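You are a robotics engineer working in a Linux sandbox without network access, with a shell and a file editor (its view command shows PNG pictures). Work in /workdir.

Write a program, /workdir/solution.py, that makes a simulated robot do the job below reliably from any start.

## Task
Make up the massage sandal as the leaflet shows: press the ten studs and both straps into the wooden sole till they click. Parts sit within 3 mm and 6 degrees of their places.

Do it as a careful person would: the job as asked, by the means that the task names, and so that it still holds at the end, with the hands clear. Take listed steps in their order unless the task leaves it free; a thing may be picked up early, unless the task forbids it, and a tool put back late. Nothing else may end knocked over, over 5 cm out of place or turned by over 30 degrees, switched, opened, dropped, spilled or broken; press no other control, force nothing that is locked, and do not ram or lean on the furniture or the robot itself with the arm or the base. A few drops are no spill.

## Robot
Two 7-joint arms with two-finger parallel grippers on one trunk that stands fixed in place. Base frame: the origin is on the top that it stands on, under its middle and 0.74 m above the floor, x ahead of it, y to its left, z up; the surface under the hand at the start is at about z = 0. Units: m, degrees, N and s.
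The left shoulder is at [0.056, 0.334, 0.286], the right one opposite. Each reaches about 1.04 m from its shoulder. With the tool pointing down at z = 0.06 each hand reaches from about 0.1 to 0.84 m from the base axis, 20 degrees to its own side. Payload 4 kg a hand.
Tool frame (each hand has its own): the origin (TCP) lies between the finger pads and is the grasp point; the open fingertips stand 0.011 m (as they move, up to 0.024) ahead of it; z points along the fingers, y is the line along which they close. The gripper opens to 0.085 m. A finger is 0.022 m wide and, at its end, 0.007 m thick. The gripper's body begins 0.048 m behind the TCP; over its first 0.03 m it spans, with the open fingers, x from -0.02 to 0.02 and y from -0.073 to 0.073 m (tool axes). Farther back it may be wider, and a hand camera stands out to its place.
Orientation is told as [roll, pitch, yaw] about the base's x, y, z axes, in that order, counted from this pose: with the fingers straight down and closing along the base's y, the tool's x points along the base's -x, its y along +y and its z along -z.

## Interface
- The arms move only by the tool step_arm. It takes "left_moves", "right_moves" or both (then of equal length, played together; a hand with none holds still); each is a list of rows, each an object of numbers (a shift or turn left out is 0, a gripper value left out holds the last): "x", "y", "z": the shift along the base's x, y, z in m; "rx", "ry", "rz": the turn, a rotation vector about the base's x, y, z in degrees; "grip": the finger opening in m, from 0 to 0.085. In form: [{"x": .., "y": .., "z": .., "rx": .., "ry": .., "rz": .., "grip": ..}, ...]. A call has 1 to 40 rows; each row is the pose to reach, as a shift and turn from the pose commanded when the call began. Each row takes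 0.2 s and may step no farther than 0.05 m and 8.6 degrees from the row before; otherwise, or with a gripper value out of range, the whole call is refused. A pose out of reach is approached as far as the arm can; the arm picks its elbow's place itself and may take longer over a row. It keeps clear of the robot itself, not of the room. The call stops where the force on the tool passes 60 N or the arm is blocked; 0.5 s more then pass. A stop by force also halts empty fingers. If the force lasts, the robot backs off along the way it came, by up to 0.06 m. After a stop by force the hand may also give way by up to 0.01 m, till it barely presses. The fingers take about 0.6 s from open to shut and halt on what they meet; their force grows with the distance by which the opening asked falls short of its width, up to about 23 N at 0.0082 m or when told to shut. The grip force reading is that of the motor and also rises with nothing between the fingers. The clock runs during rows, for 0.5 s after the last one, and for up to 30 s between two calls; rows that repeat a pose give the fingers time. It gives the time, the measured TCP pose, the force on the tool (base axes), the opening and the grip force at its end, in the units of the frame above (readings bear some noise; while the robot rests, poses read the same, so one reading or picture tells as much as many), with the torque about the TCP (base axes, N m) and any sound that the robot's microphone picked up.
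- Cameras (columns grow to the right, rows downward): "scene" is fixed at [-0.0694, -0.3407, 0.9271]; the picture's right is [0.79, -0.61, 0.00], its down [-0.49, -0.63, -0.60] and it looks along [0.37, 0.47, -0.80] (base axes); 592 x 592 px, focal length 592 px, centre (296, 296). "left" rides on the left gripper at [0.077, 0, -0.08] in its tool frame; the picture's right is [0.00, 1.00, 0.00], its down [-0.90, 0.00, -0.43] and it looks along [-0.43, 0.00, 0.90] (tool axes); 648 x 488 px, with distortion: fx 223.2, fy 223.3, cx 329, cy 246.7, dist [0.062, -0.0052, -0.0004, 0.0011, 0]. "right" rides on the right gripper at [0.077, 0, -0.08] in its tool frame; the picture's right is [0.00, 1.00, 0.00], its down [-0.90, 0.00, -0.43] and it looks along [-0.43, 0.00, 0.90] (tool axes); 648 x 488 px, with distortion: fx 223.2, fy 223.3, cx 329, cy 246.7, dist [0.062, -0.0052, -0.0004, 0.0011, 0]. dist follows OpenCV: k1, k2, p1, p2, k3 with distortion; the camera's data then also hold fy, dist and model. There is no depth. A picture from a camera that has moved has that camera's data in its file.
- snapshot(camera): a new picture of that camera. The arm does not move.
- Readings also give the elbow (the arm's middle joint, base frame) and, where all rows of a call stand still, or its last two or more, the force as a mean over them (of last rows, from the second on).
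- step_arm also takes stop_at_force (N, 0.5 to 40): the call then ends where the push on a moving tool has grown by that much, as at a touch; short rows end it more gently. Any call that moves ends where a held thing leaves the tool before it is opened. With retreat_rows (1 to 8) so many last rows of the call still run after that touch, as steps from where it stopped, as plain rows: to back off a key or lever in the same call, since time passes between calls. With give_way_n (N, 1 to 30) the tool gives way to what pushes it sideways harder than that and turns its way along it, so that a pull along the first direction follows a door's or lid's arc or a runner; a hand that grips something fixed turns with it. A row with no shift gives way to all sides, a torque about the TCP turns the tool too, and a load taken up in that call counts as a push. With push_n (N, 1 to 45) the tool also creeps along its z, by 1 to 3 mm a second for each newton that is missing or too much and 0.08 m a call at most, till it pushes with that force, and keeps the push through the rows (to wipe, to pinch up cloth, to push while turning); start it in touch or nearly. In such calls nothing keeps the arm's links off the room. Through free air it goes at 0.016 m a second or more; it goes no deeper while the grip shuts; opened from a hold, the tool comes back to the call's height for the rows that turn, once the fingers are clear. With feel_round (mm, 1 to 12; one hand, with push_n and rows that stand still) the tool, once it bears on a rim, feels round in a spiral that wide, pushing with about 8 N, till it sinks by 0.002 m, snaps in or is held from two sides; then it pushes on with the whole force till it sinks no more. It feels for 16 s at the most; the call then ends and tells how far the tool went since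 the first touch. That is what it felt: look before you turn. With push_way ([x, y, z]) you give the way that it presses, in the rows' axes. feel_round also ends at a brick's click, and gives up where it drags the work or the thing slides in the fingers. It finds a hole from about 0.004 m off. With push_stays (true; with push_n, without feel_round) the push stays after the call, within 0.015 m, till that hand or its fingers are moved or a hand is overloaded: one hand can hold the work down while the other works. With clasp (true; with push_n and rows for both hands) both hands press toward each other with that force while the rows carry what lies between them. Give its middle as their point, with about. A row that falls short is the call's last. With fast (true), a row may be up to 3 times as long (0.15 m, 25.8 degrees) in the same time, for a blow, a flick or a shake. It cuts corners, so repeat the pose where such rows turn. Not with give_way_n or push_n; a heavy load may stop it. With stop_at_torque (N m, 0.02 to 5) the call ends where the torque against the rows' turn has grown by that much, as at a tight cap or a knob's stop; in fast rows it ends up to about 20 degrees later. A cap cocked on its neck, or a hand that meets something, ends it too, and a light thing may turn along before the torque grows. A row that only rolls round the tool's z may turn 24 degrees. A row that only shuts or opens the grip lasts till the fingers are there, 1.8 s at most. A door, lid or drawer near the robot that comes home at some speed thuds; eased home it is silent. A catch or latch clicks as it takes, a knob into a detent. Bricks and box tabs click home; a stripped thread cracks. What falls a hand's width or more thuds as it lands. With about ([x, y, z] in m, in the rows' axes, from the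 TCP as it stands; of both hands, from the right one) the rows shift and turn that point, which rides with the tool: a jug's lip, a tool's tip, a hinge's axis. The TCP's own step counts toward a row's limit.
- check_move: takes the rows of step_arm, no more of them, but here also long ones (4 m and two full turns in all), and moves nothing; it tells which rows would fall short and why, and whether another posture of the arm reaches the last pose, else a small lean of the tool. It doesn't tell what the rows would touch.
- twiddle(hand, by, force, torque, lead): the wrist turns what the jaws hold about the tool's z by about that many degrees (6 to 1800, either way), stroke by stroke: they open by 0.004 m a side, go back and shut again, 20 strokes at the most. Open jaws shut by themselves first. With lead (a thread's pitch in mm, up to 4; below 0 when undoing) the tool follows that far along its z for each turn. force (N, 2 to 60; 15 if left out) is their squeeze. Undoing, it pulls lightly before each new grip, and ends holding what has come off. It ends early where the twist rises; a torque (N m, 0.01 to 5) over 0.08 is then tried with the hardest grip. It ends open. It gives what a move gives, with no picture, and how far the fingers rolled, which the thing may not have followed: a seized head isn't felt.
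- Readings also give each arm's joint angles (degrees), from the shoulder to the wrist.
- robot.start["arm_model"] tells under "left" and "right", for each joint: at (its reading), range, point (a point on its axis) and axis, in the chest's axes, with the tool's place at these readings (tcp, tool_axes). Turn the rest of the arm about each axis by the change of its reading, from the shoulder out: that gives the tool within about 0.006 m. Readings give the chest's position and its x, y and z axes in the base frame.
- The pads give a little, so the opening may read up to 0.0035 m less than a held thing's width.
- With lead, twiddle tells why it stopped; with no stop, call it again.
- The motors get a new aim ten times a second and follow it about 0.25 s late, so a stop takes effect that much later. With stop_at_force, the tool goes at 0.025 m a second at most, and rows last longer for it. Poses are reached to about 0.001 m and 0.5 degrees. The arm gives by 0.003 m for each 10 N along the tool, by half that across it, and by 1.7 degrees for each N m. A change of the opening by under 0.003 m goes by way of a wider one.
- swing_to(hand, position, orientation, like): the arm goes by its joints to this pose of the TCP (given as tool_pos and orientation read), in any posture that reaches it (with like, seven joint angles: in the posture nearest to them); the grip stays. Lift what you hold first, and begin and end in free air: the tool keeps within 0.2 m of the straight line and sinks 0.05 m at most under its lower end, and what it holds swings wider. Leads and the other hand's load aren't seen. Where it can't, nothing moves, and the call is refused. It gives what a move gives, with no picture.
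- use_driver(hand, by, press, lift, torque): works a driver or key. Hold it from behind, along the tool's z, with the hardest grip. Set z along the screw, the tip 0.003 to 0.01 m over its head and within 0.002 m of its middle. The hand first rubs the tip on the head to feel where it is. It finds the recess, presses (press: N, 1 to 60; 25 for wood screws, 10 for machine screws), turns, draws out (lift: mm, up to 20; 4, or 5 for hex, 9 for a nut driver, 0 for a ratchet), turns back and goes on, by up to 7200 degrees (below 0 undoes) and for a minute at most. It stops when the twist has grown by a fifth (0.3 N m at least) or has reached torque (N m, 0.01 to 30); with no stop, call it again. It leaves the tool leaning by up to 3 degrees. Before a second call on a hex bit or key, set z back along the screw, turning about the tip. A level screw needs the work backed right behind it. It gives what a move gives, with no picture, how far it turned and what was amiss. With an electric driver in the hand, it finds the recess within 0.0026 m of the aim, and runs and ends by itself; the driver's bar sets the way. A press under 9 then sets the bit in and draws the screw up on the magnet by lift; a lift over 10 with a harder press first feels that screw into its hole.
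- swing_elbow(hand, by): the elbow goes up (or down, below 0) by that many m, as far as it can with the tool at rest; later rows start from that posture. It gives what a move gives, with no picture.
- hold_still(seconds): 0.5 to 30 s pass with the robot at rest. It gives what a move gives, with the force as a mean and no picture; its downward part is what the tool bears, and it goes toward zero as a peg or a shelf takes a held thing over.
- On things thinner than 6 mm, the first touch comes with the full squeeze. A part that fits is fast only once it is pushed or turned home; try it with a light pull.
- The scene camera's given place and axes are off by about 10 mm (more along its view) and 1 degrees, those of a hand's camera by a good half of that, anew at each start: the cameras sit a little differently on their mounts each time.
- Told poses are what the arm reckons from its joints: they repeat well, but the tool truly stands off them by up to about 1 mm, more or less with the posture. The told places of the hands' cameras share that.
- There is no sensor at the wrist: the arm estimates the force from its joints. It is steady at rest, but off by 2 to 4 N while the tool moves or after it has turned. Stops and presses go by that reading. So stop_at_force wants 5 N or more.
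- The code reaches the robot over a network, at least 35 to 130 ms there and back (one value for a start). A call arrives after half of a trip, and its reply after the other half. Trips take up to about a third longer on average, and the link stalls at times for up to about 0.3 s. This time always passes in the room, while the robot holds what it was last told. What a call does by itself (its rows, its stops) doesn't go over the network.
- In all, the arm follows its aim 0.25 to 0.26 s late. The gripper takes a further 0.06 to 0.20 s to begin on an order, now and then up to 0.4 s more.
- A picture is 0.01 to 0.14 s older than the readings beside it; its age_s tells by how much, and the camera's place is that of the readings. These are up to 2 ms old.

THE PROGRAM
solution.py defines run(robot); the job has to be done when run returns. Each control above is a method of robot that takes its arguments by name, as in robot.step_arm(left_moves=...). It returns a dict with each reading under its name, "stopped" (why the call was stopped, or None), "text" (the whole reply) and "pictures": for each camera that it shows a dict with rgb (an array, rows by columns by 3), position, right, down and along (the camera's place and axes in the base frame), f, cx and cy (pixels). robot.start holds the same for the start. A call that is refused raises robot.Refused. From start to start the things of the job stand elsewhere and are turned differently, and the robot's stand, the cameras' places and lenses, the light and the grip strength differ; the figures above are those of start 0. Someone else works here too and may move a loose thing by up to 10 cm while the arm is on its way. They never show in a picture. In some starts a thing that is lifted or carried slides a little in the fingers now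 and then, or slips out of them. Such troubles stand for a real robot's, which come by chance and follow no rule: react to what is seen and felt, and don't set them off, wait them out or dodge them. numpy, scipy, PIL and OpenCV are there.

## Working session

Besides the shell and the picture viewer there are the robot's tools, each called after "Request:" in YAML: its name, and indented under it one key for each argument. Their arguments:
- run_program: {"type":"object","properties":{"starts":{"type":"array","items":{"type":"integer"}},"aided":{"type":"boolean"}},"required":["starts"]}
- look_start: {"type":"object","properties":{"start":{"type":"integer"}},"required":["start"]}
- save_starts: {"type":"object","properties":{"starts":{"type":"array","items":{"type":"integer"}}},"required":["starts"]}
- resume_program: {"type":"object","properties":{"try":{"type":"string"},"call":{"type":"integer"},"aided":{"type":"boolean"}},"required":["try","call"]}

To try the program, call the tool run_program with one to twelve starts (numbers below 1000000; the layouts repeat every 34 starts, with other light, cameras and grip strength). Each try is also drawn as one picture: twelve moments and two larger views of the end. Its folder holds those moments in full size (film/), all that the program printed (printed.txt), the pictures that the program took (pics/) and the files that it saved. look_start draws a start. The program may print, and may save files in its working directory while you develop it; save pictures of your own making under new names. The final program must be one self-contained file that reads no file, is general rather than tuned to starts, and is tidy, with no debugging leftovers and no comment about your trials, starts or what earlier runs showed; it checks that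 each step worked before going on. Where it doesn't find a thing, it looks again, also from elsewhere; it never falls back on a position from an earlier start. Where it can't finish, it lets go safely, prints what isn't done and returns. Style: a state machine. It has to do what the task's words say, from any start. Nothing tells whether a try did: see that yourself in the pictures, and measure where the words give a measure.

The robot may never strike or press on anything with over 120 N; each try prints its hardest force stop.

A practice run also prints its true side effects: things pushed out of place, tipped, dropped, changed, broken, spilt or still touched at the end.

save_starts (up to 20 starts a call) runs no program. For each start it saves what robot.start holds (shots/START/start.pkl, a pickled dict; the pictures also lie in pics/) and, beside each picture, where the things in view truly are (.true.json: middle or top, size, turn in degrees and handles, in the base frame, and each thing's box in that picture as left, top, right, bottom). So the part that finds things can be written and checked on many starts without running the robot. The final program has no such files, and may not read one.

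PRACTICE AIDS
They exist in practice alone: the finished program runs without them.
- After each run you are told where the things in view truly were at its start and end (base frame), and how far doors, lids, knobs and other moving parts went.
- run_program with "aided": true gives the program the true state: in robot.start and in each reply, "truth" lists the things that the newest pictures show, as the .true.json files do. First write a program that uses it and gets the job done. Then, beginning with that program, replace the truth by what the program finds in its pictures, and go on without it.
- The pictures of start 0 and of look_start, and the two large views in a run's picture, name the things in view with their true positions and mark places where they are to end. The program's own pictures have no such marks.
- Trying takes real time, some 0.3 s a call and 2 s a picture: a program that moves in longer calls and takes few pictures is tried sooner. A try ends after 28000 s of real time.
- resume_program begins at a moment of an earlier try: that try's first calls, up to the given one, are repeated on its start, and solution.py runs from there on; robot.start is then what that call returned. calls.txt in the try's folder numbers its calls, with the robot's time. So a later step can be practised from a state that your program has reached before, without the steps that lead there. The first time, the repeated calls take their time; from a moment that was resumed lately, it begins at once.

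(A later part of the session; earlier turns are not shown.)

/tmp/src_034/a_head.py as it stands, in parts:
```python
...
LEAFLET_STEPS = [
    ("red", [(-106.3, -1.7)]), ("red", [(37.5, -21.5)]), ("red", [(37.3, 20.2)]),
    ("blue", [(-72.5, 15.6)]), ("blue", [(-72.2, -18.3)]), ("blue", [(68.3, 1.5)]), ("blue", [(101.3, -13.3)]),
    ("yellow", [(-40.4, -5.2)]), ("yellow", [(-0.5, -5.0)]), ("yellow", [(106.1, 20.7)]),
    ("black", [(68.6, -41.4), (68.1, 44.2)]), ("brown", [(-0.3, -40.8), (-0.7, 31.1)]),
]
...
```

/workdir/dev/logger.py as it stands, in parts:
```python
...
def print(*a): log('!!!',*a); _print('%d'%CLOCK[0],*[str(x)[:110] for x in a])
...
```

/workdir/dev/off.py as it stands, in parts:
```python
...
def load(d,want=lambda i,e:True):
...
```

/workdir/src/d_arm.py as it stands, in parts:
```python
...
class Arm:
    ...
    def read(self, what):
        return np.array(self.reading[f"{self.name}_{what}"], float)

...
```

Request:
run_program:
  starts: [205,206,207,208,209,210,211,212,213,214,215,216]

```text
start 205: the program ran to its end; ended at 604 s after 283 calls; force stops 0; side effects: none; picture: runs/045_start205/film.png
truly, at the start (base frame, m): wooden sole middle [0.314, 0.165, 0.014], turned -91.0 degrees; red massage stud middle [0.132, 0.229, 0.012], turned -142.0 degrees; blue massage stud middle [0.195, 0.086, 0.012], turned 21.0 degrees; blue massage stud middle [0.419, -0.061, 0.019], turned -73.0 degrees; yellow massage stud middle [0.2, 0.405, 0.014], turned 116.0 degrees; yellow massage stud middle [0.464, -0.1, 0.014], turned 23.0 degrees; red massage stud middle [0.458, 0.266, 0.012], turned -90.0 degrees; blue massage stud middle [0.396, 0.201, 0.012], turned 93.0 degrees; yellow massage stud middle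 [0.436, 0.21, 0.014], turned 58.0 degrees; blue massage stud middle [0.421, 0.285, 0.012], turned 18.0 degrees; brown instep strap middle [0.299, 0.627, 0.035], turned 167.0 degrees; black toe strap middle [0.323, -0.153, 0.036], turned -90.0 degrees; sandal parts board middle [0.323, -0.095, 0.009], turned -90.0 degrees; sandal parts board middle [0.323, 0.455, 0.009], turned -90.0 degrees; sandal leaflet middle [0.608, 0.25, 0.133], turned -87.0 degrees; upturned shoe middle [0.478, -0.33, 0.08], turned -90.0 degrees
truly, at the end (base frame, m): wooden sole middle [0.313, 0.165, 0.014], turned -90.0 degrees; red massage stud middle [0.313, 0.271, 0.03], turned -111.0 degrees; blue massage stud middle [0.33, 0.237, 0.03], turned 177.0 degrees; blue massage stud middle [0.296, 0.238, 0.03], turned -16.0 degrees; yellow massage stud middle [0.308, 0.205, 0.032], turned -3.0 degrees; yellow massage stud middle [0.332, 0.058, 0.032], turned 132.0 degrees; red massage stud middle [0.333, 0.127, 0.03], turned -16.0 degrees; red massage stud middle [0.291, 0.128, 0.03], turned -25.0 degrees; blue massage stud middle [0.314, 0.096, 0.03], turned -158.0 degrees; yellow massage stud middle [0.308, 0.165, 0.032], turned 109.0 degrees; blue massage stud middle [0.298, 0.063, 0.03], turned 55.0 degrees; brown instep strap middle [0.308, 0.165, 0.053], turned 90.0 degrees; black toe strap middle [0.314, 0.096, 0.046], turned -90.0 degrees; cream tray middle [0.183, 0.935, 0.018], turned -90.0 degrees; sandal parts board middle [0.323, 0.455, 0.009], turned -90.0 degrees
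The sandal is made up.

start 206: the program ran to its end; ended at 650 s after 292 calls; force stops 0; side effects: none; picture: runs/045_start206/film.png
truly, at the start (base frame, m): wooden sole middle [0.318, 0.188, 0.014], turned -91.0 degrees; red massage stud middle [0.48, -0.188, 0.012], turned -178.0 degrees; blue massage stud middle [0.212, 0.299, 0.012], turned -53.0 degrees; blue massage stud middle [0.431, 0.101, 0.012], turned -109.0 degrees; yellow massage stud middle [0.207, 0.354, 0.014], turned -155.0 degrees; yellow massage stud middle [0.334, -0.201, 0.014], turned -45.0 degrees; red massage stud middle [0.226, 0.135, 0.012], turned -152.0 degrees; red massage stud middle [0.475, 0.417, 0.012], turned 103.0 degrees; blue massage stud middle [0.292, -0.203, 0.012], turned 83.0 degrees; yellow massage stud middle [0.21, 0.054, 0.014], turned 158.0 degrees; blue massage stud middle [0.272, 0.624, 0.012], turned -88.0 degrees; brown instep strap middle [0.141, 0.456, 0.035], turned 105.0 degrees; black toe strap middle [0.198, -0.179, 0.028], turned 167.0 degrees; sandal parts board middle [0.34, -0.079, 0.009], turned -85.0 degrees; sandal leaflet middle [0.604, 0.144, 0.133], turned -85.0 degrees; sandal parts board middle [0.323, 0.455, 0.009], turned -90.0 degrees
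truly, at the end (base frame, m): wooden sole middle [0.318, 0.187, 0.014], turned -91.0 degrees; red massage stud middle [0.295, 0.15, 0.03], turned 147.0 degrees; blue massage stud middle [0.335, 0.259, 0.03], turned -124.0 degrees; yellow massage stud middle [0.313, 0.227, 0.032], turned 124.0 degrees; yellow massage stud middle [0.336, 0.08, 0.032], turned -121.0 degrees; red massage stud middle [0.318, 0.293, 0.03], turned -111.0 degrees; red massage stud middle [0.337, 0.149, 0.03], turned 33.0 degrees; blue massage stud middle [0.302, 0.086, 0.03], turned -136.0 degrees; yellow massage stud middle [0.313, 0.187, 0.032], turned -128.0 degrees; blue massage stud middle [0.301, 0.26, 0.03], turned 52.0 degrees; brown instep strap middle [0.313, 0.187, 0.053], turned 88.0 degrees; black toe strap middle [0.317, 0.118, 0.046], turned -90.0 degrees; sandal parts board middle [0.323, 0.455, 0.009], turned -90.0 degrees
The sandal is made up.

start 207: the program ran to its end; ended at 854 s after 372 calls; force stops 0; side effects: none; picture: runs/045_start207/film.png
truly, at the start (base frame, m): wooden sole middle [0.268, 0.13, 0.014], turned -90.0 degrees; red massage stud middle [0.379, 0.091, 0.012], turned 122.0 degrees; blue massage stud middle [0.384, 0.151, 0.012], turned 6.0 degrees; blue massage stud middle [0.346, -0.276, 0.012], turned -26.0 degrees; yellow massage stud middle [0.226, 0.524, 0.014], turned 52.0 degrees; yellow massage stud middle [0.308, -0.245, 0.007], turned 176.0 degrees; red massage stud middle [0.406, 0.424, 0.012], turned 153.0 degrees; red massage stud middle [0.131, 0.092, 0.012], turned -127.0 degrees; blue massage stud middle [0.177, 0.052, 0.012], turned -99.0 degrees; blue massage stud middle [0.362, 0.261,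 0.012], turned 158.0 degrees; brown instep strap middle [0.127, 0.197, 0.035], turned -86.0 degrees; black toe strap middle [0.275, -0.186, 0.036], turned -94.0 degrees; sandal leaflet middle [0.521, 0.138, 0.133], turned -94.0 degrees; upturned shoe middle [0.428, -0.38, 0.08], turned -90.0 degrees; sandal parts board middle [0.273, 0.394, 0.009], turned -90.0 degrees; sandal parts board middle [0.279, -0.128, 0.009], turned -94.0 degrees
truly, at the end (base frame, m): wooden sole middle [0.267, 0.13, 0.014], turned -90.0 degrees; red massage stud middle [0.245, 0.093, 0.03], turned -108.0 degrees; blue massage stud middle [0.268, 0.061, 0.03], turned -104.0 degrees; blue massage stud middle [0.249, 0.203, 0.03], turned -107.0 degrees; yellow massage stud middle [0.262, 0.17, 0.032], turned -139.0 degrees; yellow massage stud middle [0.287, 0.023, 0.032], turned -132.0 degrees; red massage stud middle [0.266, 0.236, 0.03], turned -108.0 degrees; blue massage stud middle [0.283, 0.202, 0.03], turned 62.0 degrees; yellow massage stud middle [0.262, 0.13, 0.032], turned 9.0 degrees; blue massage stud middle [0.253, 0.029, 0.03], turned -129.0 degrees; brown instep strap middle [0.262, 0.13, 0.053], turned -90.0 degrees; black toe strap middle [0.268, 0.061, 0.046], turned 90.0 degrees; cream tray middle [0.133, 0.885, 0.018], turned -90.0 degrees
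The sandal is made up.

start 208: the program ran to its end; ended at 819 s after 350 calls; force stops 0; side effects: none; picture: runs/045_start208/film.png
truly, at the start (base frame, m): wooden sole middle [0.279, 0.149, 0.014], turned -94.0 degrees; red massage stud middle [0.439, -0.279, 0.012], turned 44.0 degrees; blue massage stud middle [0.179, 0.081, 0.012], turned 73.0 degrees; blue massage stud middle [0.174, -0.089, 0.012], turned 80.0 degrees; yellow massage stud middle [0.347, 0.541, 0.014], turned -94.0 degrees; yellow massage stud middle [0.143, -0.019, 0.014], turned -107.0 degrees; red massage stud middle [0.198, 0.522, 0.012], turned 54.0 degrees; red massage stud middle [0.161, 0.234, 0.012], turned 178.0 degrees; blue massage stud middle [0.111, -0.104, 0.012], turned 86.0 degrees; yellow massage stud middle [0.103, -0.007, 0.014], turned -159.0 degrees; blue massage stud middle [0.135, 0.052, 0.012], turned 122.0 degrees; black toe strap middle [0.135, -0.236, 0.028], turned -164.0 degrees; upturned shoe middle [0.428, -0.38, 0.08], turned -90.0 degrees; sandal parts board middle [0.273, 0.405, 0.009], turned -90.0 degrees; sandal parts board middle [0.273, -0.145, 0.009], turned -90.0 degrees; sandal leaflet middle [0.551, 0.083, 0.133], turned -85.0 degrees
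truly, at the end (base frame, m): wooden sole middle [0.279, 0.148, 0.014], turned -94.0 degrees; red massage stud middle [0.254, 0.112, 0.03], turned -84.0 degrees; blue massage stud middle [0.3, 0.219, 0.03], turned -136.0 degrees; blue massage stud middle [0.257, 0.048, 0.03], turned -179.0 degrees; yellow massage stud middle [0.291, 0.04, 0.032], turned -109.0 degrees; yellow massage stud middle [0.277, 0.189, 0.032], turned -21.0 degrees; red massage stud middle [0.296, 0.109, 0.03], turned 159.0 degrees; red massage stud middle [0.286, 0.254, 0.03], turned -149.0 degrees; blue massage stud middle [0.266, 0.221, 0.03], turned 116.0 degrees; yellow massage stud middle [0.274, 0.149, 0.032], turned -74.0 degrees; brown instep strap middle [0.274, 0.149, 0.053], turned -94.0 degrees; black toe strap middle [0.275, 0.079, 0.046], turned -95.0 degrees
The sandal is made up.

start 209: the program ran to its end; ended at 986 s after 436 calls; force stops 0; side effects: none; picture: runs/045_start209/film.png
truly, at the start (base frame, m): wooden sole middle [0.343, 0.174, 0.014], turned -115.0 degrees; red massage stud middle [0.24, -0.235, 0.012], turned 149.0 degrees; blue massage stud middle [0.203, 0.055, 0.012], turned -91.0 degrees; blue massage stud middle [0.209, -0.123, 0.012], turned -61.0 degrees; yellow massage stud middle [0.427, 0.469, 0.014], turned -69.0 degrees; yellow massage stud middle [0.137, 0.1, 0.014], turned 103.0 degrees; red massage stud middle [0.469, 0.562, 0.012], turned -67.0 degrees; red massage stud middle [0.456, 0.387, 0.012], turned -139.0 degrees; blue massage stud middle [0.204, -0.026, 0.012], turned 85.0 degrees; yellow massage stud middle [0.443, -0.211, 0.014], turned -8.0 degrees; blue massage stud middle [0.317, 0.602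, 0.012], turned 120.0 degrees; brown instep strap middle [0.178, 0.398, 0.035], turned -36.0 degrees; black toe strap middle [0.461, -0.128, 0.031], turned 81.0 degrees; sandal parts board middle [0.323, -0.095, 0.009], turned -90.0 degrees; sandal leaflet middle [0.593, 0.182, 0.133], turned -91.0 degrees; upturned shoe middle [0.478, -0.33, 0.08], turned -90.0 degrees
truly, at the end (base frame, m): wooden sole middle [0.343, 0.173, 0.014], turned -115.0 degrees; red massage stud middle [0.345, 0.13, 0.03], turned -119.0 degrees; blue massage stud middle [0.356, 0.246, 0.03], turned -52.0 degrees; blue massage stud middle [0.387, 0.232, 0.03], turned 24.0 degrees; yellow massage stud middle [0.355, 0.212, 0.032], turned -159.0 degrees; yellow massage stud middle [0.338, 0.175, 0.032], turned -112.0 degrees; red massage stud middle [0.307, 0.148, 0.03], turned -105.0 degrees; red massage stud middle [0.386, 0.27, 0.03], turned -159.0 degrees; yellow massage stud middle [0.316, 0.068, 0.032], turned -101.0 degrees; blue massage stud middle [0.287, 0.086, 0.03], turned -145.0 degrees; brown instep strap middle [0.338, 0.175, 0.053], turned -115.0 degrees; black toe strap middle [0.315, 0.11, 0.046], turned -115.0 degrees; sandal parts board middle [0.323, 0.455, 0.009], turned -90.0 degrees
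CARRY: the left arm did not get through: stopped in row 8 (left hand): the held thing left the tool; the commanded pose is now the measured one
CARRY: the right arm did not get through: stopped in row 11 (right hand): the held thing left the tool; the commanded pose is now the measured one
The sandal is made up.

start 210: the program ran to its end; ended at 640 s after 299 calls; force stops 0; side effects: none; picture: runs/045_start210/film.png
truly, at the start (base frame, m): wooden sole middle [0.335, 0.199, 0.014], turned -93.0 degrees; red massage stud middle [0.189, -0.079, 0.012], turned -102.0 degrees; blue massage stud middle [0.431, 0.319, 0.012], turned 77.0 degrees; blue massage stud middle [0.431, -0.021, 0.012], turned 149.0 degrees; yellow massage stud middle [0.181, 0.161, 0.014], turned -68.0 degrees; yellow massage stud middle [0.249, 0.23, 0.014], turned 115.0 degrees; red massage stud middle [0.206, 0.239, 0.012], turned 33.0 degrees; red massage stud middle [0.214, 0.61, 0.012], turned -93.0 degrees; blue massage stud middle [0.428, 0.067, 0.012], turned 115.0 degrees; yellow massage stud middle [0.25, 0.196, 0.014], turned -150.0 degrees; blue massage stud middle [0.429, 0.357, 0.012], turned -130.0 degrees; brown instep strap middle [0.384, 0.629, 0.035], turned -162.0 degrees; black toe strap middle [0.398, -0.195, 0.028], turned -78.0 degrees; sandal parts board middle [0.323, -0.095, 0.009], turned -90.0 degrees; sandal leaflet middle [0.593, 0.247, 0.133], turned -98.0 degrees; sandal parts board middle [0.323, 0.455, 0.009], turned -90.0 degrees
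truly, at the end (base frame, m): wooden sole middle [0.334, 0.2, 0.014], turned -93.0 degrees; red massage stud middle [0.31, 0.163, 0.03], turned -110.0 degrees; blue massage stud middle [0.32, 0.273, 0.03], turned 98.0 degrees; blue massage stud middle [0.315, 0.099, 0.03], turned -173.0 degrees; yellow massage stud middle [0.348, 0.092, 0.032], turned -176.0 degrees; red massage stud middle [0.339, 0.306, 0.03], turned -140.0 degrees; red massage stud middle [0.352, 0.161, 0.03], turned -101.0 degrees; blue massage stud middle [0.332, 0.131, 0.03], turned -106.0 degrees; yellow massage stud middle [0.329, 0.2, 0.032], turned 163.0 degrees; blue massage stud middle [0.354, 0.271, 0.03], turned -135.0 degrees; brown instep strap middle [0.329, 0.2, 0.053], turned 87.0 degrees; black toe strap middle [0.332, 0.131, 0.046], turned -94.0 degrees; cream tray middle [0.183, 0.935, 0.018], turned -90.0 degrees; sandal parts board middle [0.323, 0.455, 0.009], turned -90.0 degrees
The sandal is made up.

start 211: the program ran to its end; ended at 607 s after 282 calls; force stops 0; side effects: none; picture: runs/045_start211/film.png
truly, at the start (base frame, m): wooden sole middle [0.363, 0.197, 0.014], turned -102.0 degrees; red massage stud middle [0.288, 0.018, 0.012], turned 2.0 degrees; blue massage stud middle [0.235, 0.32, 0.012], turned 120.0 degrees; blue massage stud middle [0.181, -0.087, 0.012], turned -26.0 degrees; yellow massage stud middle [0.166, 0.467, 0.014], turned -57.0 degrees; yellow massage stud middle [0.21, 0.042, 0.014], turned -103.0 degrees; red massage stud middle [0.221, 0.463, 0.012], turned -133.0 degrees; red massage stud middle [0.422, 0.548, 0.012], turned 8.0 degrees; blue massage stud middle [0.458, 0.011, 0.012], turned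 107.0 degrees; yellow massage stud middle [0.285, -0.266, 0.014], turned 64.0 degrees; blue massage stud middle [0.251, 0.069, 0.012], turned 53.0 degrees; brown instep strap middle [0.169, 0.381, 0.035], turned 81.0 degrees; black toe strap middle [0.469, -0.167, 0.028], turned 29.0 degrees; sandal leaflet middle [0.601, 0.223, 0.133], turned -88.0 degrees; sandal parts board middle [0.323, -0.095, 0.009], turned -90.0 degrees; upturned shoe middle [0.478, -0.33, 0.08], turned -90.0 degrees
truly, at the end (base frame, m): wooden sole middle [0.363, 0.196, 0.014], turned -102.0 degrees; red massage stud middle [0.334, 0.164, 0.03], turned 54.0 degrees; blue massage stud middle [0.393, 0.264, 0.03], turned 57.0 degrees; blue massage stud middle [0.35, 0.129, 0.03], turned -46.0 degrees; yellow massage stud middle [0.358, 0.197, 0.032], turned 172.0 degrees; yellow massage stud middle [0.361, 0.088, 0.032], turned 93.0 degrees; red massage stud middle [0.384, 0.3, 0.03], turned 117.0 degrees; red massage stud middle [0.375, 0.155, 0.03], turned 2.0 degrees; blue massage stud middle [0.329, 0.099, 0.03], turned 179.0 degrees; blue massage stud middle [0.36, 0.27, 0.03], turned 100.0 degrees; brown instep strap middle [0.358, 0.197, 0.053], turned 78.0 degrees; black toe strap middle [0.35, 0.129, 0.046], turned 78.0 degrees; cream tray middle [0.183, 0.935, 0.018], turned -90.0 degrees; sandal parts board middle [0.323, 0.455, 0.009], turned -90.0 degrees
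The sandal is made up.

start 212: the program ran to its end; ended at 918 s after 409 calls; force stops 0; side effects: none; picture: runs/045_start212/film.png
truly, at the start (base frame, m): wooden sole middle [0.318, 0.18, 0.014], turned -90.0 degrees; red massage stud middle [0.199, 0.222, 0.012], turned 168.0 degrees; blue massage stud middle [0.399, 0.295, 0.012], turned 41.0 degrees; blue massage stud middle [0.13, -0.041, 0.012], turned -9.0 degrees; yellow massage stud middle [0.44, 0.396, 0.014], turned 17.0 degrees; yellow massage stud middle [0.171, -0.225, 0.014], turned -17.0 degrees; red massage stud middle [0.171, 0.431, 0.012], turned 76.0 degrees; red massage stud middle [0.421, 0.2, 0.012], turned -73.0 degrees; blue massage stud middle [0.236, 0.173, 0.012], turned 85.0 degrees; yellow massage stud middle [0.193, 0.01, 0.014], turned -55.0 degrees; blue massage stud middle [0.461, 0.521, 0.012], turned 171.0 degrees; brown instep strap middle [0.173, 0.338, 0.035], turned -54.0 degrees; black toe strap middle [0.16, -0.117, 0.028], turned -153.0 degrees; sandal parts board middle [0.324, -0.088, 0.009], turned -96.0 degrees; sandal parts board middle [0.323, 0.455, 0.009], turned -90.0 degrees; sandal leaflet middle [0.597, 0.196, 0.133], turned -92.0 degrees
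truly, at the end (base frame, m): wooden sole middle [0.318, 0.18, 0.014], turned -91.0 degrees; red massage stud middle [0.295, 0.142, 0.03], turned -47.0 degrees; blue massage stud middle [0.3, 0.252, 0.03], turned -125.0 degrees; yellow massage stud middle [0.313, 0.18, 0.032], turned -59.0 degrees; yellow massage stud middle [0.313, 0.22, 0.032], turned -105.0 degrees; red massage stud middle [0.318, 0.286, 0.03], turned -10.0 degrees; red massage stud middle [0.337, 0.142, 0.03], turned -38.0 degrees; blue massage stud middle [0.334, 0.252, 0.03], turned -123.0 degrees; yellow massage stud middle [0.336, 0.073, 0.032], turned -86.0 degrees; blue massage stud middle [0.302, 0.078, 0.03], turned 64.0 degrees; brown instep strap middle [0.313, 0.18, 0.053], turned -90.0 degrees; black toe strap middle [0.318, 0.111, 0.046], turned -90.0 degrees; sandal parts board middle [0.323, 0.455, 0.009], turned -90.0 degrees
LIFT: the yellow part is not in the fingers as it should be
The sandal is made up.

start 213: the program ran to its end; ended at 847 s after 400 calls; force stops 0; side effects: none; picture: runs/045_start213/film.png
truly, at the start (base frame, m): wooden sole middle [0.318, 0.18, 0.014], turned -90.0 degrees; red massage stud middle [0.224, 0.085, 0.012], turned 83.0 degrees; blue massage stud middle [0.214, 0.511, 0.012], turned 124.0 degrees; blue massage stud middle [0.172, 0.247, 0.012], turned -80.0 degrees; yellow massage stud middle [0.409, 0.261, 0.014], turned -50.0 degrees; yellow massage stud middle [0.224, 0.21, 0.014], turned 48.0 degrees; red massage stud middle [0.424, 0.407, 0.02], turned 50.0 degrees; red massage stud middle [0.38, 0.6, 0.012], turned 118.0 degrees; blue massage stud middle [0.421, 0.178, 0.012], turned 119.0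 degrees; yellow massage stud middle [0.188, -0.194, 0.014], turned 45.0 degrees; blue massage stud middle [0.453, 0.245, 0.012], turned -82.0 degrees; brown instep strap middle [0.145, 0.381, 0.035], turned 178.0 degrees; black toe strap middle [0.167, -0.109, 0.028], turned 131.0 degrees; sandal parts board middle [0.344, -0.077, 0.009], turned -85.0 degrees; sandal parts board middle [0.333, 0.458, 0.009], turned -94.0 degrees; sandal leaflet middle [0.603, 0.219, 0.133], turned -96.0 degrees
truly, at the end (base frame, m): wooden sole middle [0.319, 0.181, 0.014], turned -90.0 degrees; red massage stud middle [0.318, 0.287, 0.03], turned 127.0 degrees; blue massage stud middle [0.301, 0.253, 0.03], turned 103.0 degrees; blue massage stud middle [0.335, 0.253, 0.03], turned -100.0 degrees; yellow massage stud middle [0.338, 0.074, 0.032], turned -61.0 degrees; yellow massage stud middle [0.314, 0.221, 0.032], turned 127.0 degrees; red massage stud middle [0.297, 0.143, 0.03], turned 37.0 degrees; red massage stud middle [0.339, 0.143, 0.03], turned 109.0 degrees; blue massage stud middle [0.304, 0.079, 0.03], turned 119.0 degrees; yellow massage stud middle [0.314, 0.181, 0.032], turned -2.0 degrees; blue massage stud middle [0.319, 0.112, 0.03], turned -27.0 degrees; brown instep strap middle [0.314, 0.181, 0.053], turned 90.0 degrees; black toe strap middle [0.319, 0.112, 0.046], turned -90.0 degrees; sandal parts board middle [0.333, 0.458, 0.009], turned -94.0 degrees
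LIFT: the blue part is not in the fingers as it should be
The sandal is made up.

start 214: the program ran to its end; ended at 714 s after 329 calls; force stops 0; side effects: none; picture: runs/045_start214/film.png
truly, at the start (base frame, m): wooden sole middle [0.253, 0.098, 0.014], turned -5.0 degrees; red massage stud middle [0.114, -0.128, 0.012], turned -129.0 degrees; blue massage stud middle [0.068, 0.439, 0.012], turned 145.0 degrees; blue massage stud middle [0.267, -0.006, 0.012], turned 42.0 degrees; yellow massage stud middle [0.075, 0.154, 0.014], turned -170.0 degrees; yellow massage stud middle [0.392, 0.006, 0.014], turned 124.0 degrees; red massage stud middle [0.186, 0.541, 0.012], turned 111.0 degrees; red massage stud middle [0.4, 0.279, 0.012], turned -82.0 degrees; blue massage stud middle [0.388, 0.221, 0.012], turned 125.0 degrees; yellow massage stud middle [0.411, -0.27, 0.014], turned -95.0 degrees; blue massage stud middle [0.357, 0.538, 0.012], turned 65.0 degrees; brown instep strap middle [0.216, 0.25, 0.035], turned -140.0 degrees; black toe strap middle [0.176, -0.248, 0.028], turned -159.0 degrees; sandal leaflet middle [0.539, 0.045, 0.133], turned -94.0 degrees; upturned shoe middle [0.428, -0.38, 0.08], turned -90.0 degrees; sandal parts board middle [0.273, -0.133, 0.009], turned -91.0 degrees
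truly, at the end (base frame, m): wooden sole middle [0.251, 0.098, 0.014], turned -5.0 degrees; red massage stud middle [0.29, 0.114, 0.03], turned 118.0 degrees; blue massage stud middle [0.32, 0.093, 0.03], turned -108.0 degrees; blue massage stud middle [0.181, 0.12, 0.03], turned 106.0 degrees; yellow massage stud middle [0.211, 0.097, 0.032], turned -173.0 degrees; yellow massage stud middle [0.359, 0.108, 0.032], turned -82.0 degrees; red massage stud middle [0.145, 0.107, 0.03], turned 30.0 degrees; red massage stud middle [0.287, 0.073, 0.03], turned -168.0 degrees; blue massage stud middle [0.177, 0.087, 0.03], turned 35.0 degrees; yellow massage stud middle [0.25, 0.093, 0.032], turned 164.0 degrees; blue massage stud middle [0.351, 0.075, 0.03], turned -140.0 degrees; brown instep strap middle [0.25, 0.093, 0.053], turned -6.0 degrees; black toe strap middle [0.32, 0.093, 0.046], turned 175.0 degrees; cream tray middle [0.133, 0.885, 0.018], turned -90.0 degrees
The sandal is made up.

start 215: the program ran to its end; ended at 957 s after 422 calls; force stops 0; side effects: none; picture: runs/045_start215/film.png
truly, at the start (base frame, m): wooden sole middle [0.268, 0.13, 0.014], turned -90.0 degrees; red massage stud middle [0.125, -0.118, 0.009], turned -89.0 degrees; blue massage stud middle [0.135, 0.089, 0.012], turned 43.0 degrees; blue massage stud middle [0.254, -0.328, 0.012], turned 100.0 degrees; yellow massage stud middle [0.17, 0.249, 0.014], turned -78.0 degrees; yellow massage stud middle [0.347, 0.051, 0.014], turned -77.0 degrees; red massage stud middle [0.096, 0.132, 0.012], turned -12.0 degrees; red massage stud middle [0.351, 0.097, 0.012], turned -143.0 degrees; blue massage stud middle [0.129, 0.03, 0.012], turned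 155.0 degrees; yellow massage stud middle [0.392, 0.201, 0.014], turned 132.0 degrees; blue massage stud middle [0.373, 0.274, 0.012], turned 176.0 degrees; brown instep strap middle [0.405, 0.4, 0.035], turned -4.0 degrees; black toe strap middle [0.178, -0.048, 0.028], turned -83.0 degrees; sandal leaflet middle [0.519, 0.046, 0.133], turned -89.0 degrees; upturned shoe middle [0.428, -0.38, 0.08], turned -90.0 degrees; sandal parts board middle [0.282, -0.159, 0.009], turned -86.0 degrees
truly, at the end (base frame, m): wooden sole middle [0.267, 0.129, 0.014], turned -90.0 degrees; red massage stud middle [0.287, 0.091, 0.03], turned 54.0 degrees; blue massage stud middle [0.283, 0.201, 0.03], turned -170.0 degrees; blue massage stud middle [0.249, 0.201, 0.03], turned 30.0 degrees; yellow massage stud middle [0.262, 0.169, 0.032], turned -108.0 degrees; yellow massage stud middle [0.287, 0.022, 0.032], turned -81.0 degrees; red massage stud middle [0.265, 0.235, 0.03], turned 53.0 degrees; red massage stud middle [0.245, 0.091, 0.03], turned 154.0 degrees; blue massage stud middle [0.253, 0.027, 0.03], turned 102.0 degrees; yellow massage stud middle [0.262, 0.129, 0.032], turned 43.0 degrees; brown instep strap middle [0.262, 0.129, 0.053], turned -90.0 degrees; black toe strap middle [0.268, 0.06, 0.046], turned -89.0 degrees
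APPROACH: the blue part is no longer where it was
The sandal is made up.

start 216: the program ran to its end; ended at 963 s after 422 calls; force stops 0; side effects: none; picture: runs/045_start216/film.png
truly, at the start (base frame, m): wooden sole middle [0.318, 0.18, 0.014], turned -90.0 degrees; red massage stud middle [0.229, 0.132, 0.012], turned 38.0 degrees; blue massage stud middle [0.307, 0.573, 0.012], turned -13.0 degrees; blue massage stud middle [0.153, 0.025, 0.012], turned -135.0 degrees; yellow massage stud middle [0.239, 0.235, 0.014], turned 57.0 degrees; yellow massage stud middle [0.19, 0.174, 0.014], turned -97.0 degrees; red massage stud middle [0.426, 0.487, 0.012], turned 78.0 degrees; red massage stud middle [0.311, 0.356, 0.02], turned 23.0 degrees; blue massage stud middle [0.371, -0.213, 0.012], turned 137.0 degrees; yellow massage stud middle [0.438, -0.168, 0.007], turned 85.0 degrees; blue massage stud middle [0.224, 0.194, 0.012], turned -66.0 degrees; black toe strap middle [0.193, -0.121, 0.028], turned 167.0 degrees; sandal leaflet middle [0.593, 0.09, 0.133], turned -95.0 degrees; sandal parts board middle [0.334, -0.082, 0.009], turned -94.0 degrees; upturned shoe middle [0.478, -0.33, 0.08], turned -90.0 degrees; sandal parts board middle [0.323, 0.455, 0.009], turned -90.0 degrees
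truly, at the end (base frame, m): wooden sole middle [0.317, 0.18, 0.014], turned -91.0 degrees; red massage stud middle [0.295, 0.142, 0.03], turned 28.0 degrees; blue massage stud middle [0.302, 0.078, 0.03], turned -57.0 degrees; blue massage stud middle [0.317, 0.111, 0.03], turned -66.0 degrees; yellow massage stud middle [0.312, 0.18, 0.032], turned 133.0 degrees; red massage stud middle [0.337, 0.141, 0.03], turned -87.0 degrees; red massage stud middle [0.317, 0.286, 0.03], turned 1.0 degrees; blue massage stud middle [0.3, 0.252, 0.03], turned 64.0 degrees; yellow massage stud middle [0.336, 0.072, 0.032], turned 3.0 degrees; blue massage stud middle [0.334, 0.251, 0.03], turned 48.0 degrees; brown instep strap middle [0.312, 0.18, 0.053], turned 89.0 degrees; black toe strap middle [0.317, 0.111, 0.046], turned -91.0 degrees; cream tray middle [0.183, 0.935, 0.018], turned -90.0 degrees; sandal parts board middle [0.323, 0.455, 0.009], turned -90.0 degrees
APPROACH: the yellow part is no longer where it was
The sandal is made up.
```

```bash
cd /workdir; ls runs/045_start209 runs/045_start209/film; ls runs/045_start209/pics | tail -6
```

```text
runs/045_start209:
calls.txt
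film
film.png
pics
printed.txt
solution.py

runs/045_start209/film:
00_0s.png
01_40s.png
02_66s.png
03_109s.png
04_158s.png
05_230s.png
06_286s.png
07_421s.png
08_518s.png
09_752s.png
10_886s.png
11_986s.png
480_left.json
480_left.png
482_left.json
482_left.png
485_left.json
485_left.png
```

View /workdir/runs/045_start209/film.png

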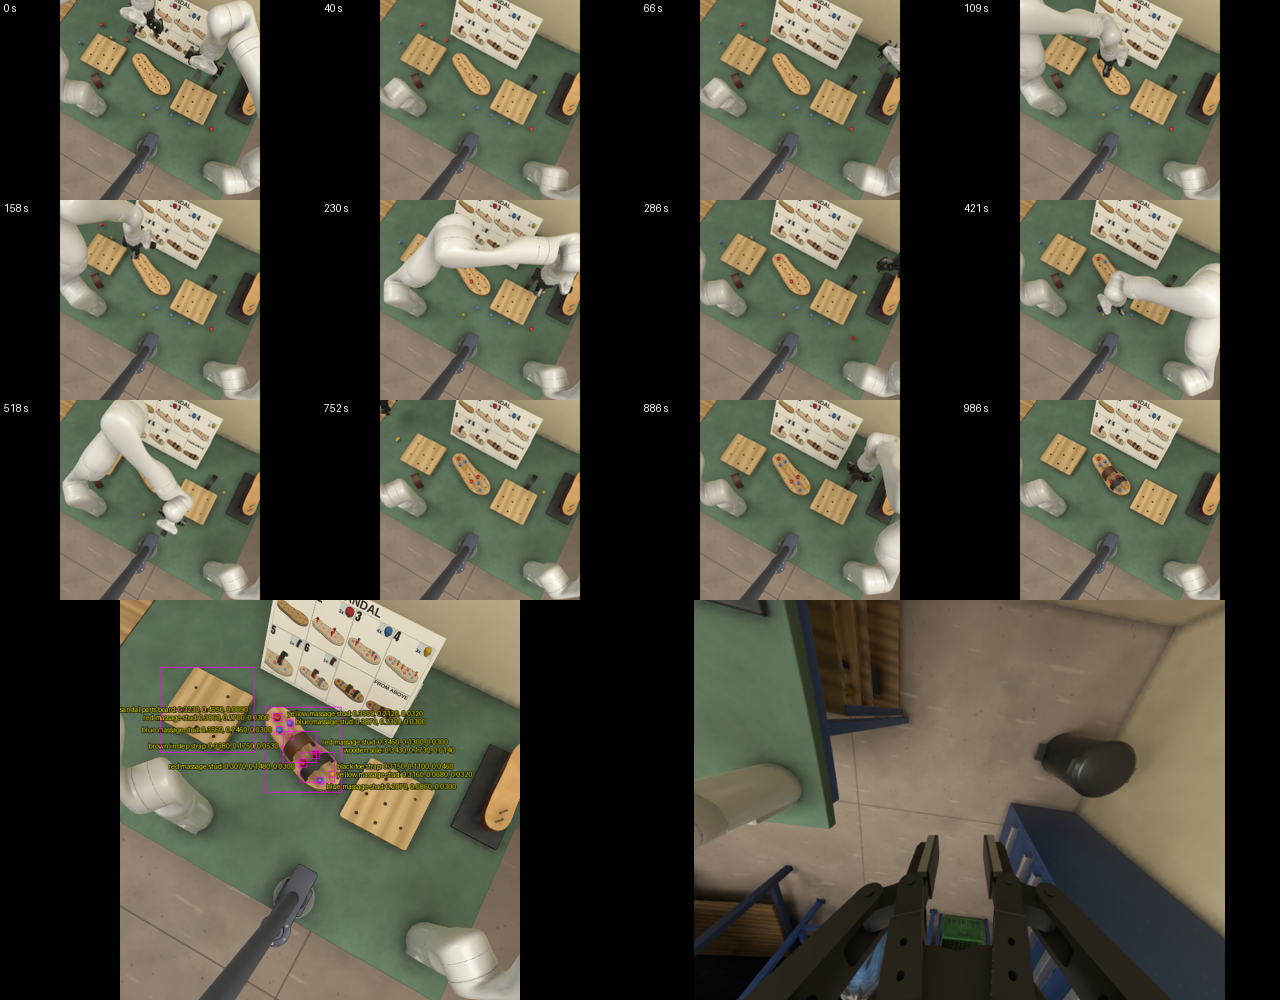

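```bash
cd /workdir && ls runs/045_start209/pics | wc -l; head -c 600 runs/045_start209/calls.txt; echo; grep -c -i snap runs/045_start209/calls.txt
cat > dev/meas045.py <<'E'
import numpy as np
exec(open('/workdir/src/a_head.py').read())
D={
205:((.313,.165,-90),"r.313,.271,.030 b.33,.237,.030 b.296,.238,.030 y.308,.205,.032 y.332,.058,.032 r.333,.127,.030 r.291,.128,.030 b.314,.096,.030 y.308,.165,.032 b.298,.063,.030 n.308,.165,.053,90 k.314,.096,.046,-90"),
206:((.318,.187,-91),"r.295,.15,.03 b.335,.259,.03 y.313,.227,.032 y.336,.08,.032 r.318,.293,.03 r.337,.149,.03 b.302,.086,.03 y.313,.187,.032 b.301,.26,.03 n.313,.187,.053,88 k.317,.118,.046,-90"),
207:((.267,.13,-90),"r.245,.093,.03 b.268,.061,.03 b.249,.203,.03 y.262,.17,.032 y.287,.023,.032 r.266,.236,.03 b.283,.202,.03 y.262,.13,.032 b.253,.029,.03 n.262,.13,.053,-90 k.268,.061,.046,90"),
208:((.279,.148,-94),"r.254,.112,.03 b.3,.219,.03 b.257,.048,.03 y.291,.04,.032 y.277,.189,.032 r.296,.109,.03 r.286,.254,.03 b.266,.221,.03 y.274,.149,.032 n.274,.149,.053,-94 k.275,.079,.046,-95"),
209:((.343,.173,-115),"r.345,.13,.03 b.356,.246,.03 b.387,.232,.03 y.355,.212,.032 y.338,.175,.032 r.307,.148,.03 r.386,.27,.03 y.316,.068,.032 b.287,.086,.03 n.338,.175,.053,-115 k.315,.11,.046,-115"),
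210:((.334,.2,-93),"r.31,.163,.03 b.32,.273,.03 b.315,.099,.03 y.348,.092,.032 r.339,.306,.03 r.352,.161,.03 b.332,.131,.03 y.329,.2,.032 b.354,.271,.03 n.329,.2,.053,87 k.332,.131,.046,-94"),
211:((.363,.196,-102),"r.334,.164,.03 b.393,.264,.03 b.35,.129,.03 y.358,.197,.032 y.361,.088,.032 r.384,.3,.03 r.375,.155,.03 b.329,.099,.03 b.36,.27,.03 n.358,.197,.053,78 k.35,.129,.046,78"),
212:((.318,.18,-91),"r.295,.142,.03 b.3,.252,.03 y.313,.18,.032 y.313,.22,.032 r.318,.286,.03 r.337,.142,.03 b.334,.252,.03 y.336,.073,.032 b.302,.078,.03 n.313,.18,.053,-90 k.318,.111,.046,-90"),
213:((.319,.181,-90),"r.318,.287,.03 b.301,.253,.03 b.335,.253,.03 y.338,.074,.032 y.314,.221,.032 r.297,.143,.03 r.339,.143,.03 b.304,.079,.03 y.314,.181,.032 b.319,.112,.03 n.314,.181,.053,90 k.319,.112,.046,-90"),
214:((.251,.098,-5),"r.29,.114,.03 b.32,.093,.03 b.181,.12,.03 y.211,.097,.032 y.359,.108,.032 r.145,.107,.03 r.287,.073,.03 b.177,.087,.03 y.25,.093,.032 b.351,.075,.03 n.25,.093,.053,-6 k.32,.093,.046,175"),
215:((.267,.129,-90),"r.287,.091,.03 b.283,.201,.03 b.249,.201,.03 y.262,.169,.032 y.287,.022,.032 r.265,.235,.03 r.245,.091,.03 b.253,.027,.03 y.262,.129,.032 n.262,.129,.053,-90 k.268,.06,.046,-89"),
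216:((.317,.18,-91),"r.295,.142,.03 b.302,.078,.03 b.317,.111,.03 y.312,.18,.032 r.337,.141,.03 r.317,.286,.03 b.3,.252,.03 y.336,.072,.032 b.334,.251,.03 n.312,.18,.053,89 k.317,.111,.046,-91"),
}
K=dict(r='red',b='blue',y='yellow',k='black',n='brown'); Z=dict(r=30,b=30,y=32,k=46,n=53)
for s,((x,y,a),t) in D.items():
    worst=0;wz=0;wa=0;left=set(range(12))
    for it in t.split():
        v=list(map(float,it[1:].split(',')))
        p=((v[0]-x)+1j*(v[1]-y))*np.exp(-1j*np.radians(a))*1000
        d,st=min((abs(p-complex(*np.mean(h,0))),i) for i,(k,h) in enumerate(LEAFLET_STEPS) if k==K[it[0]])
        left.remove(st);worst=max(worst,d);wz=max(wz,abs(v[2]*1000-Z[it[0]]))
        if len(v)>3: wa=max(wa,abs((v[3]-a+90)%180-90))
    print(s,'xy %.1f mm  z %.1f mm  strap turn %.0f deg'%(worst,wz,wa),'not listed:',[(i,LEAFLET_STEPS[i][0]) for i in left])
E
python dev/meas045.py
```

```text
254
1 1.0 s step_arm
2 2.1 s step_arm
3 6.4 s swing_to
4 11.8 s swing_to
5 16.0 s step_arm
6 16.2 s snapshot
7 20.1 s step_arm
8 20.3 s snapshot
9 25.3 s step_arm
10 25.6 s snapshot
11 29.6 s step_arm
12 29.9 s snapshot
13 34.9 s step_arm
14 35.1 s snapshot
15 37.8 s step_arm
16 38.0 s snapshot
17 40.3 s step_arm
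18 46.0 s step_arm
19 46.3 s snapshot
20 50.5 s step_arm
21 50.7 s snapshot
22 53.0 s step_arm
23 53.2 s snapshot
24 54.4 s swing_elbow
25 57.5 s step_arm
26 57.8 s snapshot
27 61.2 s step_arm
28 61.5 s snapshot
29 63.6 s swing_elbow
30 66.3 s step_arm
31 66.6 s snapshot
32 73.0 s step_ar
124
205 xy 1.9 mm  z 0.0 mm  strap turn 0 deg not listed: []
206 xy 1.4 mm  z 0.0 mm  strap turn 1 deg not listed: [(5, 'blue')]
207 xy 1.1 mm  z 0.0 mm  strap turn 0 deg not listed: [(2, 'red')]
208 xy 1.7 mm  z 0.0 mm  strap turn 1 deg not listed: [(5, 'blue')]
209 xy 1.4 mm  z 0.0 mm  strap turn 0 deg not listed: [(5, 'blue')]
210 xy 1.5 mm  z 0.0 mm  strap turn 1 deg not listed: [(7, 'yellow')]
211 xy 0.7 mm  z 0.0 mm  strap turn 0 deg not listed: [(7, 'yellow')]
212 xy 1.3 mm  z 0.0 mm  strap turn 1 deg not listed: [(5, 'blue')]
213 xy 1.9 mm  z 0.0 mm  strap turn 0 deg not listed: []
214 xy 1.5 mm  z 0.0 mm  strap turn 1 deg not listed: []
215 xy 1.1 mm  z 0.0 mm  strap turn 1 deg not listed: [(5, 'blue')]
216 xy 1.6 mm  z 0.0 mm  strap turn 0 deg not listed: [(7, 'yellow')]
```

```bash
cd /workdir && cat runs/045_start209/pics/485_left.json | head -c 700; echo; cat > dev/endpics.py <<'E'
import json,glob,cv2,numpy as np,re
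exec(open('/workdir/dev/meas045.py').read().split("K=dict")[0])
miss={206:5,207:2,208:5,209:5,210:7,211:7,212:5,215:5,216:7}
def proj(j,P):
    R=np.array([j['right'],j['down'],j['along']]); t=-R@np.array(j['position'])
    Km=np.array([[j['f'],0,j['cx']],[0,j.get('fy',j['f']),j['cy']],[0,0,1.]])
    return cv2.projectPoints(np.array([P]),cv2.Rodrigues(R)[0],t,Km,np.array(j['dist']))[0].ravel(),(R@P+t)
tiles=[]
for s,st in miss.items():
    x,y,a=D[s][0]; kind,h=LEAFLET_STEPS[st]
    c=complex(*h[0])/1000*np.exp(1j*np.radians(a)); P=np.array([x+c.real,y+c.imag,0.036])
    fs=sorted(glob.glob(f'/workdir/runs/045_start{s}/pics/*.json'),key=lambda f:int(re.findall(r'(\d+)_\w+\.json',f)[0]))[-3:]
    row=[]
    for f in fs:
        j=json.load(open(f)); im=cv2.imread(f[:-4]+'png'); (u,v),l=proj(j,P)
        r=0.06*j['f']/l[2]; k=200/(2*r)
        t=cv2.warpAffine(im,np.array([[k,0,100-k*u],[0,k,100-k*v]]),(200,200),flags=cv2.INTER_CUBIC)
        cv2.circle(t,(100,100),24,(255,0,255),1); cv2.putText(t,f'{s} {kind}',(2,14),0,.5,(255,255,255),1); row.append(t)
    tiles.append(np.hstack(row))
tiles.append(tiles[0]*0)
cv2.imwrite('/workdir/v/end045.png',np.hstack([np.vstack(tiles[:5]),np.vstack(tiles[5:])]))
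E
python dev/endpics.py
```

```text
{"position": [0.3557, 0.0974, 0.2095], "right": [-0.9821, -0.1884, 0.0057], "down": [-0.1674, 0.8855, 0.4334], "along": [-0.0868, 0.4246, -0.9012], "f": 223.2, "cx": 329.0, "cy": 246.7, "fy": 223.3, "dist": [0.062, -0.0052, -0.0004, 0.0011, 0], "model": "radial", "age_s": 0.039}
```

View /workdir/v/end045.png

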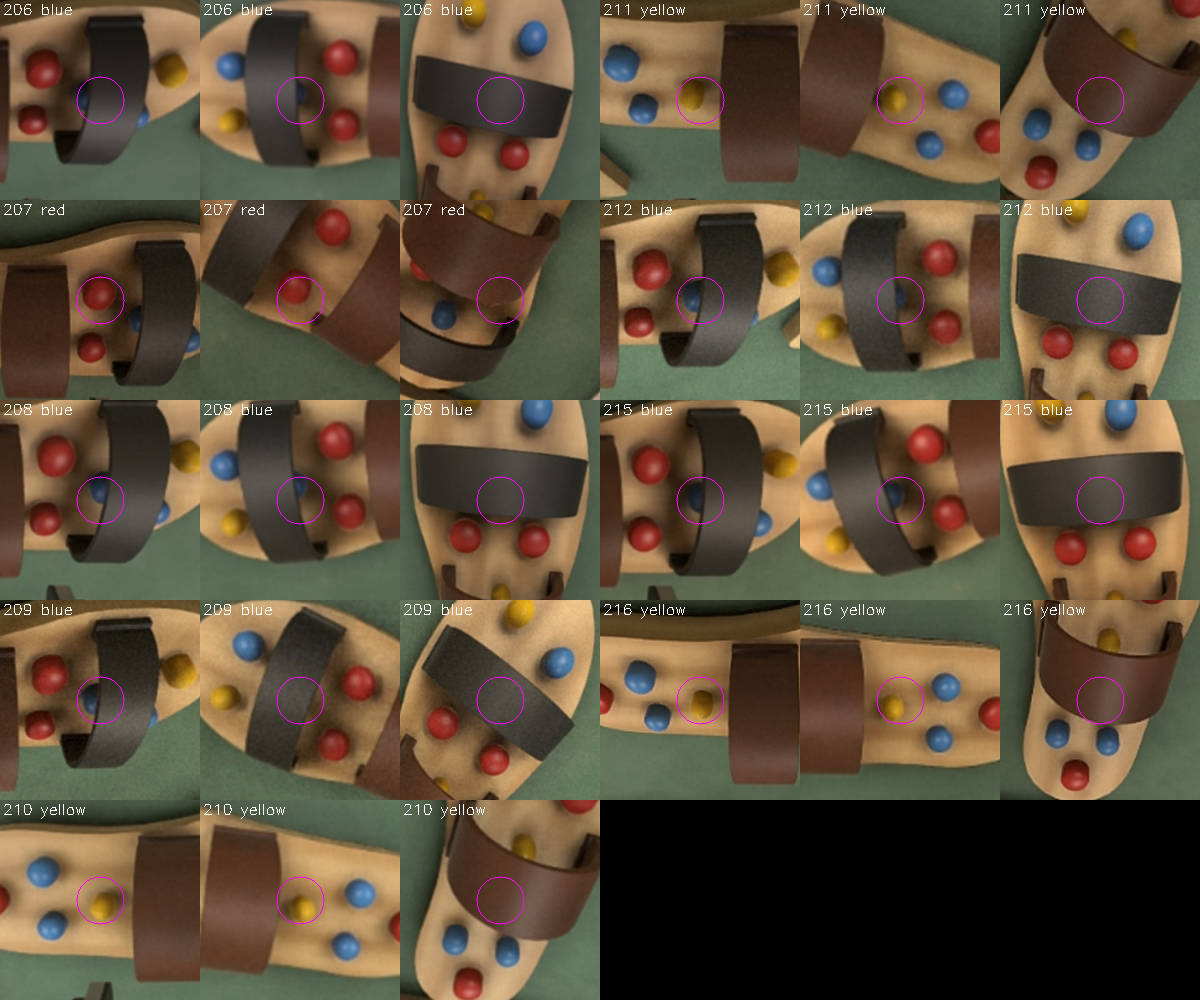

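```bash
cd /workdir && cmp solution.py runs/045_start216/solution.py && echo same; grep -nE "open\(|truth|imwrite|pickle|start ?[0-9]" solution.py; cat > dev/setpics.py <<'E'
import json,glob,cv2,numpy as np,re
def proj(j,P):
    R=np.array([j['right'],j['down'],j['along']]); t=-R@np.array(j['position'])
    Km=np.array([[j['f'],0,j['cx']],[0,j.get('fy',j['f']),j['cy']],[0,0,1.]])
    return cv2.projectPoints(np.array([P]),cv2.Rodrigues(R)[0],t,Km,np.array(j['dist']))[0].ravel(),(R@P+t)
rows=[]
for s in (212,213,215,216):
    fs=sorted(glob.glob(f'/workdir/runs/045_start{s}/pics/*.json'),key=lambda f:int(re.findall(r'(\d+)_\w+\.json',f)[0]))
    fs=[f for f in fs if 'scene' not in f]
    js=[json.load(open(f)) for f in fs]
    hi=[abs(j['position'][2]-0.40)<0.012 for j in js]
    k=next(i for i in range(20,len(fs)-5) if all(hi[i:i+5]))
    print(s,[f.split('/')[-1] for f in fs[k-3:k+1]])
    j=js[k-1]; ax=np.array([j['right'],j['down'],j['along']])
    toolx=-0.9*ax[1]-0.43*ax[2]; toolz=-0.43*ax[1]+0.9*ax[2]
    tcp=np.array(j['position'])-0.077*toolx+0.08*toolz; P=tcp+toolz*(0.012-tcp[2])/toolz[2]; print(P.round(3))
    later=sorted(range(k,k+10),key=lambda i:np.linalg.norm(proj(js[i],P)[0]-[329,170]))[:2]
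    row=[]
    for i in [k-3,k-2,k-1]+later:
        (u,v),l=proj(js[i],P); r=0.09*js[i]['f']/l[2]; q=240/(2*r)
        t=cv2.warpAffine(cv2.imread(fs[i][:-4]+'png'),np.array([[q,0,120-q*u],[0,q,120-q*v]]),(240,240),flags=cv2.INTER_CUBIC)
        cv2.circle(t,(120,120),22,(255,0,255),1); cv2.putText(t,f'{s} '+fs[i].split('/')[-1][:-5],(2,14),0,.5,(255,255,255),1); row.append(t)
    rows.append(np.hstack(row))
cv2.imwrite('/workdir/v/set045.png',np.vstack(rows))
E
python dev/setpics.py
```

```text
same
212 ['235_left.json', '237_left.json', '241_left.json', '251_left.json']
[0.192 0.009 0.012]
213 ['160_left.json', '162_left.json', '164_left.json', '175_left.json']
[0.422 0.178 0.012]
215 ['219_right.json', '223_right.json', '227_right.json', '232_right.json']
[0.129 0.03  0.012]
216 ['257_right.json', '259_right.json', '264_left.json', '272_left.json']
[ 0.439 -0.168  0.012]
```

View /workdir/v/set045.png

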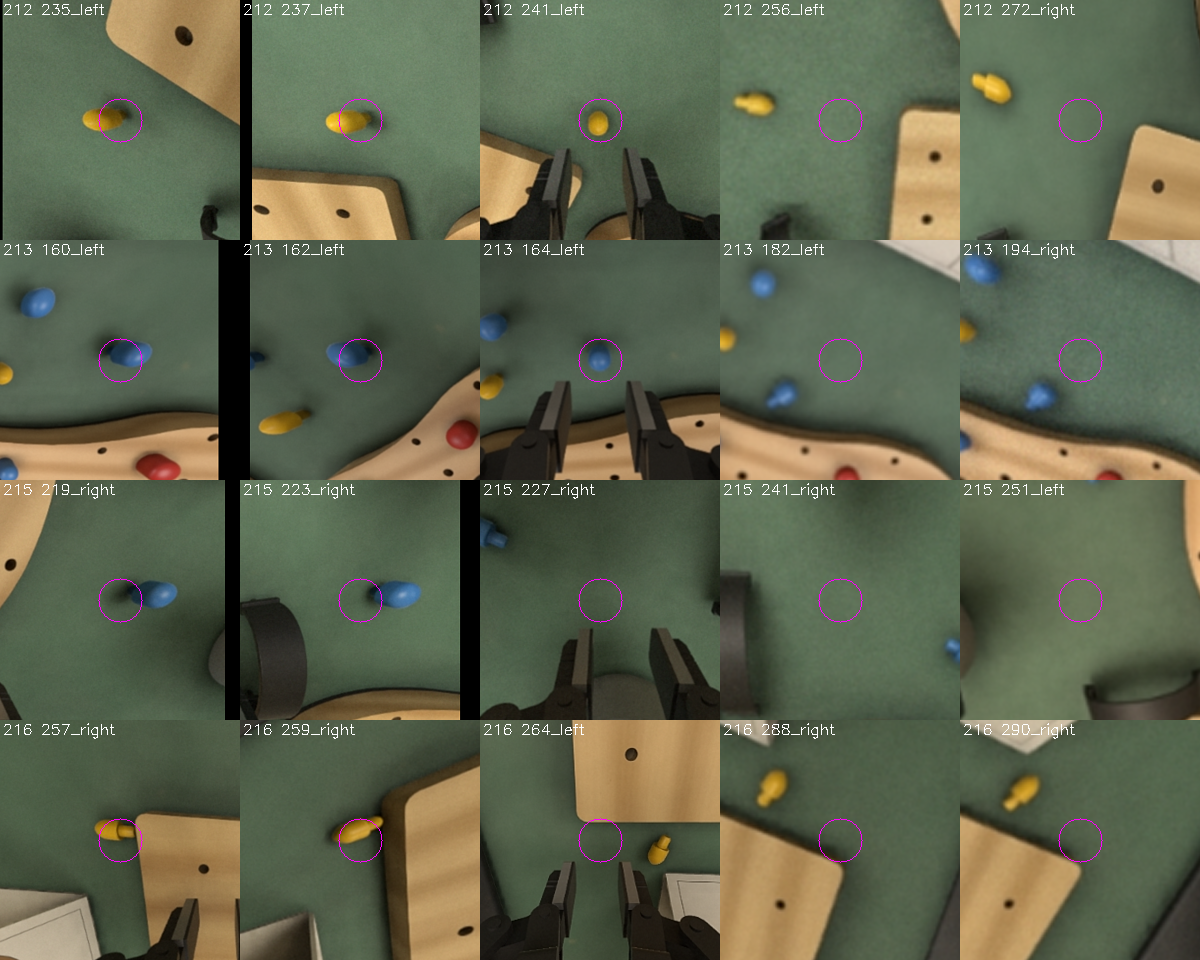

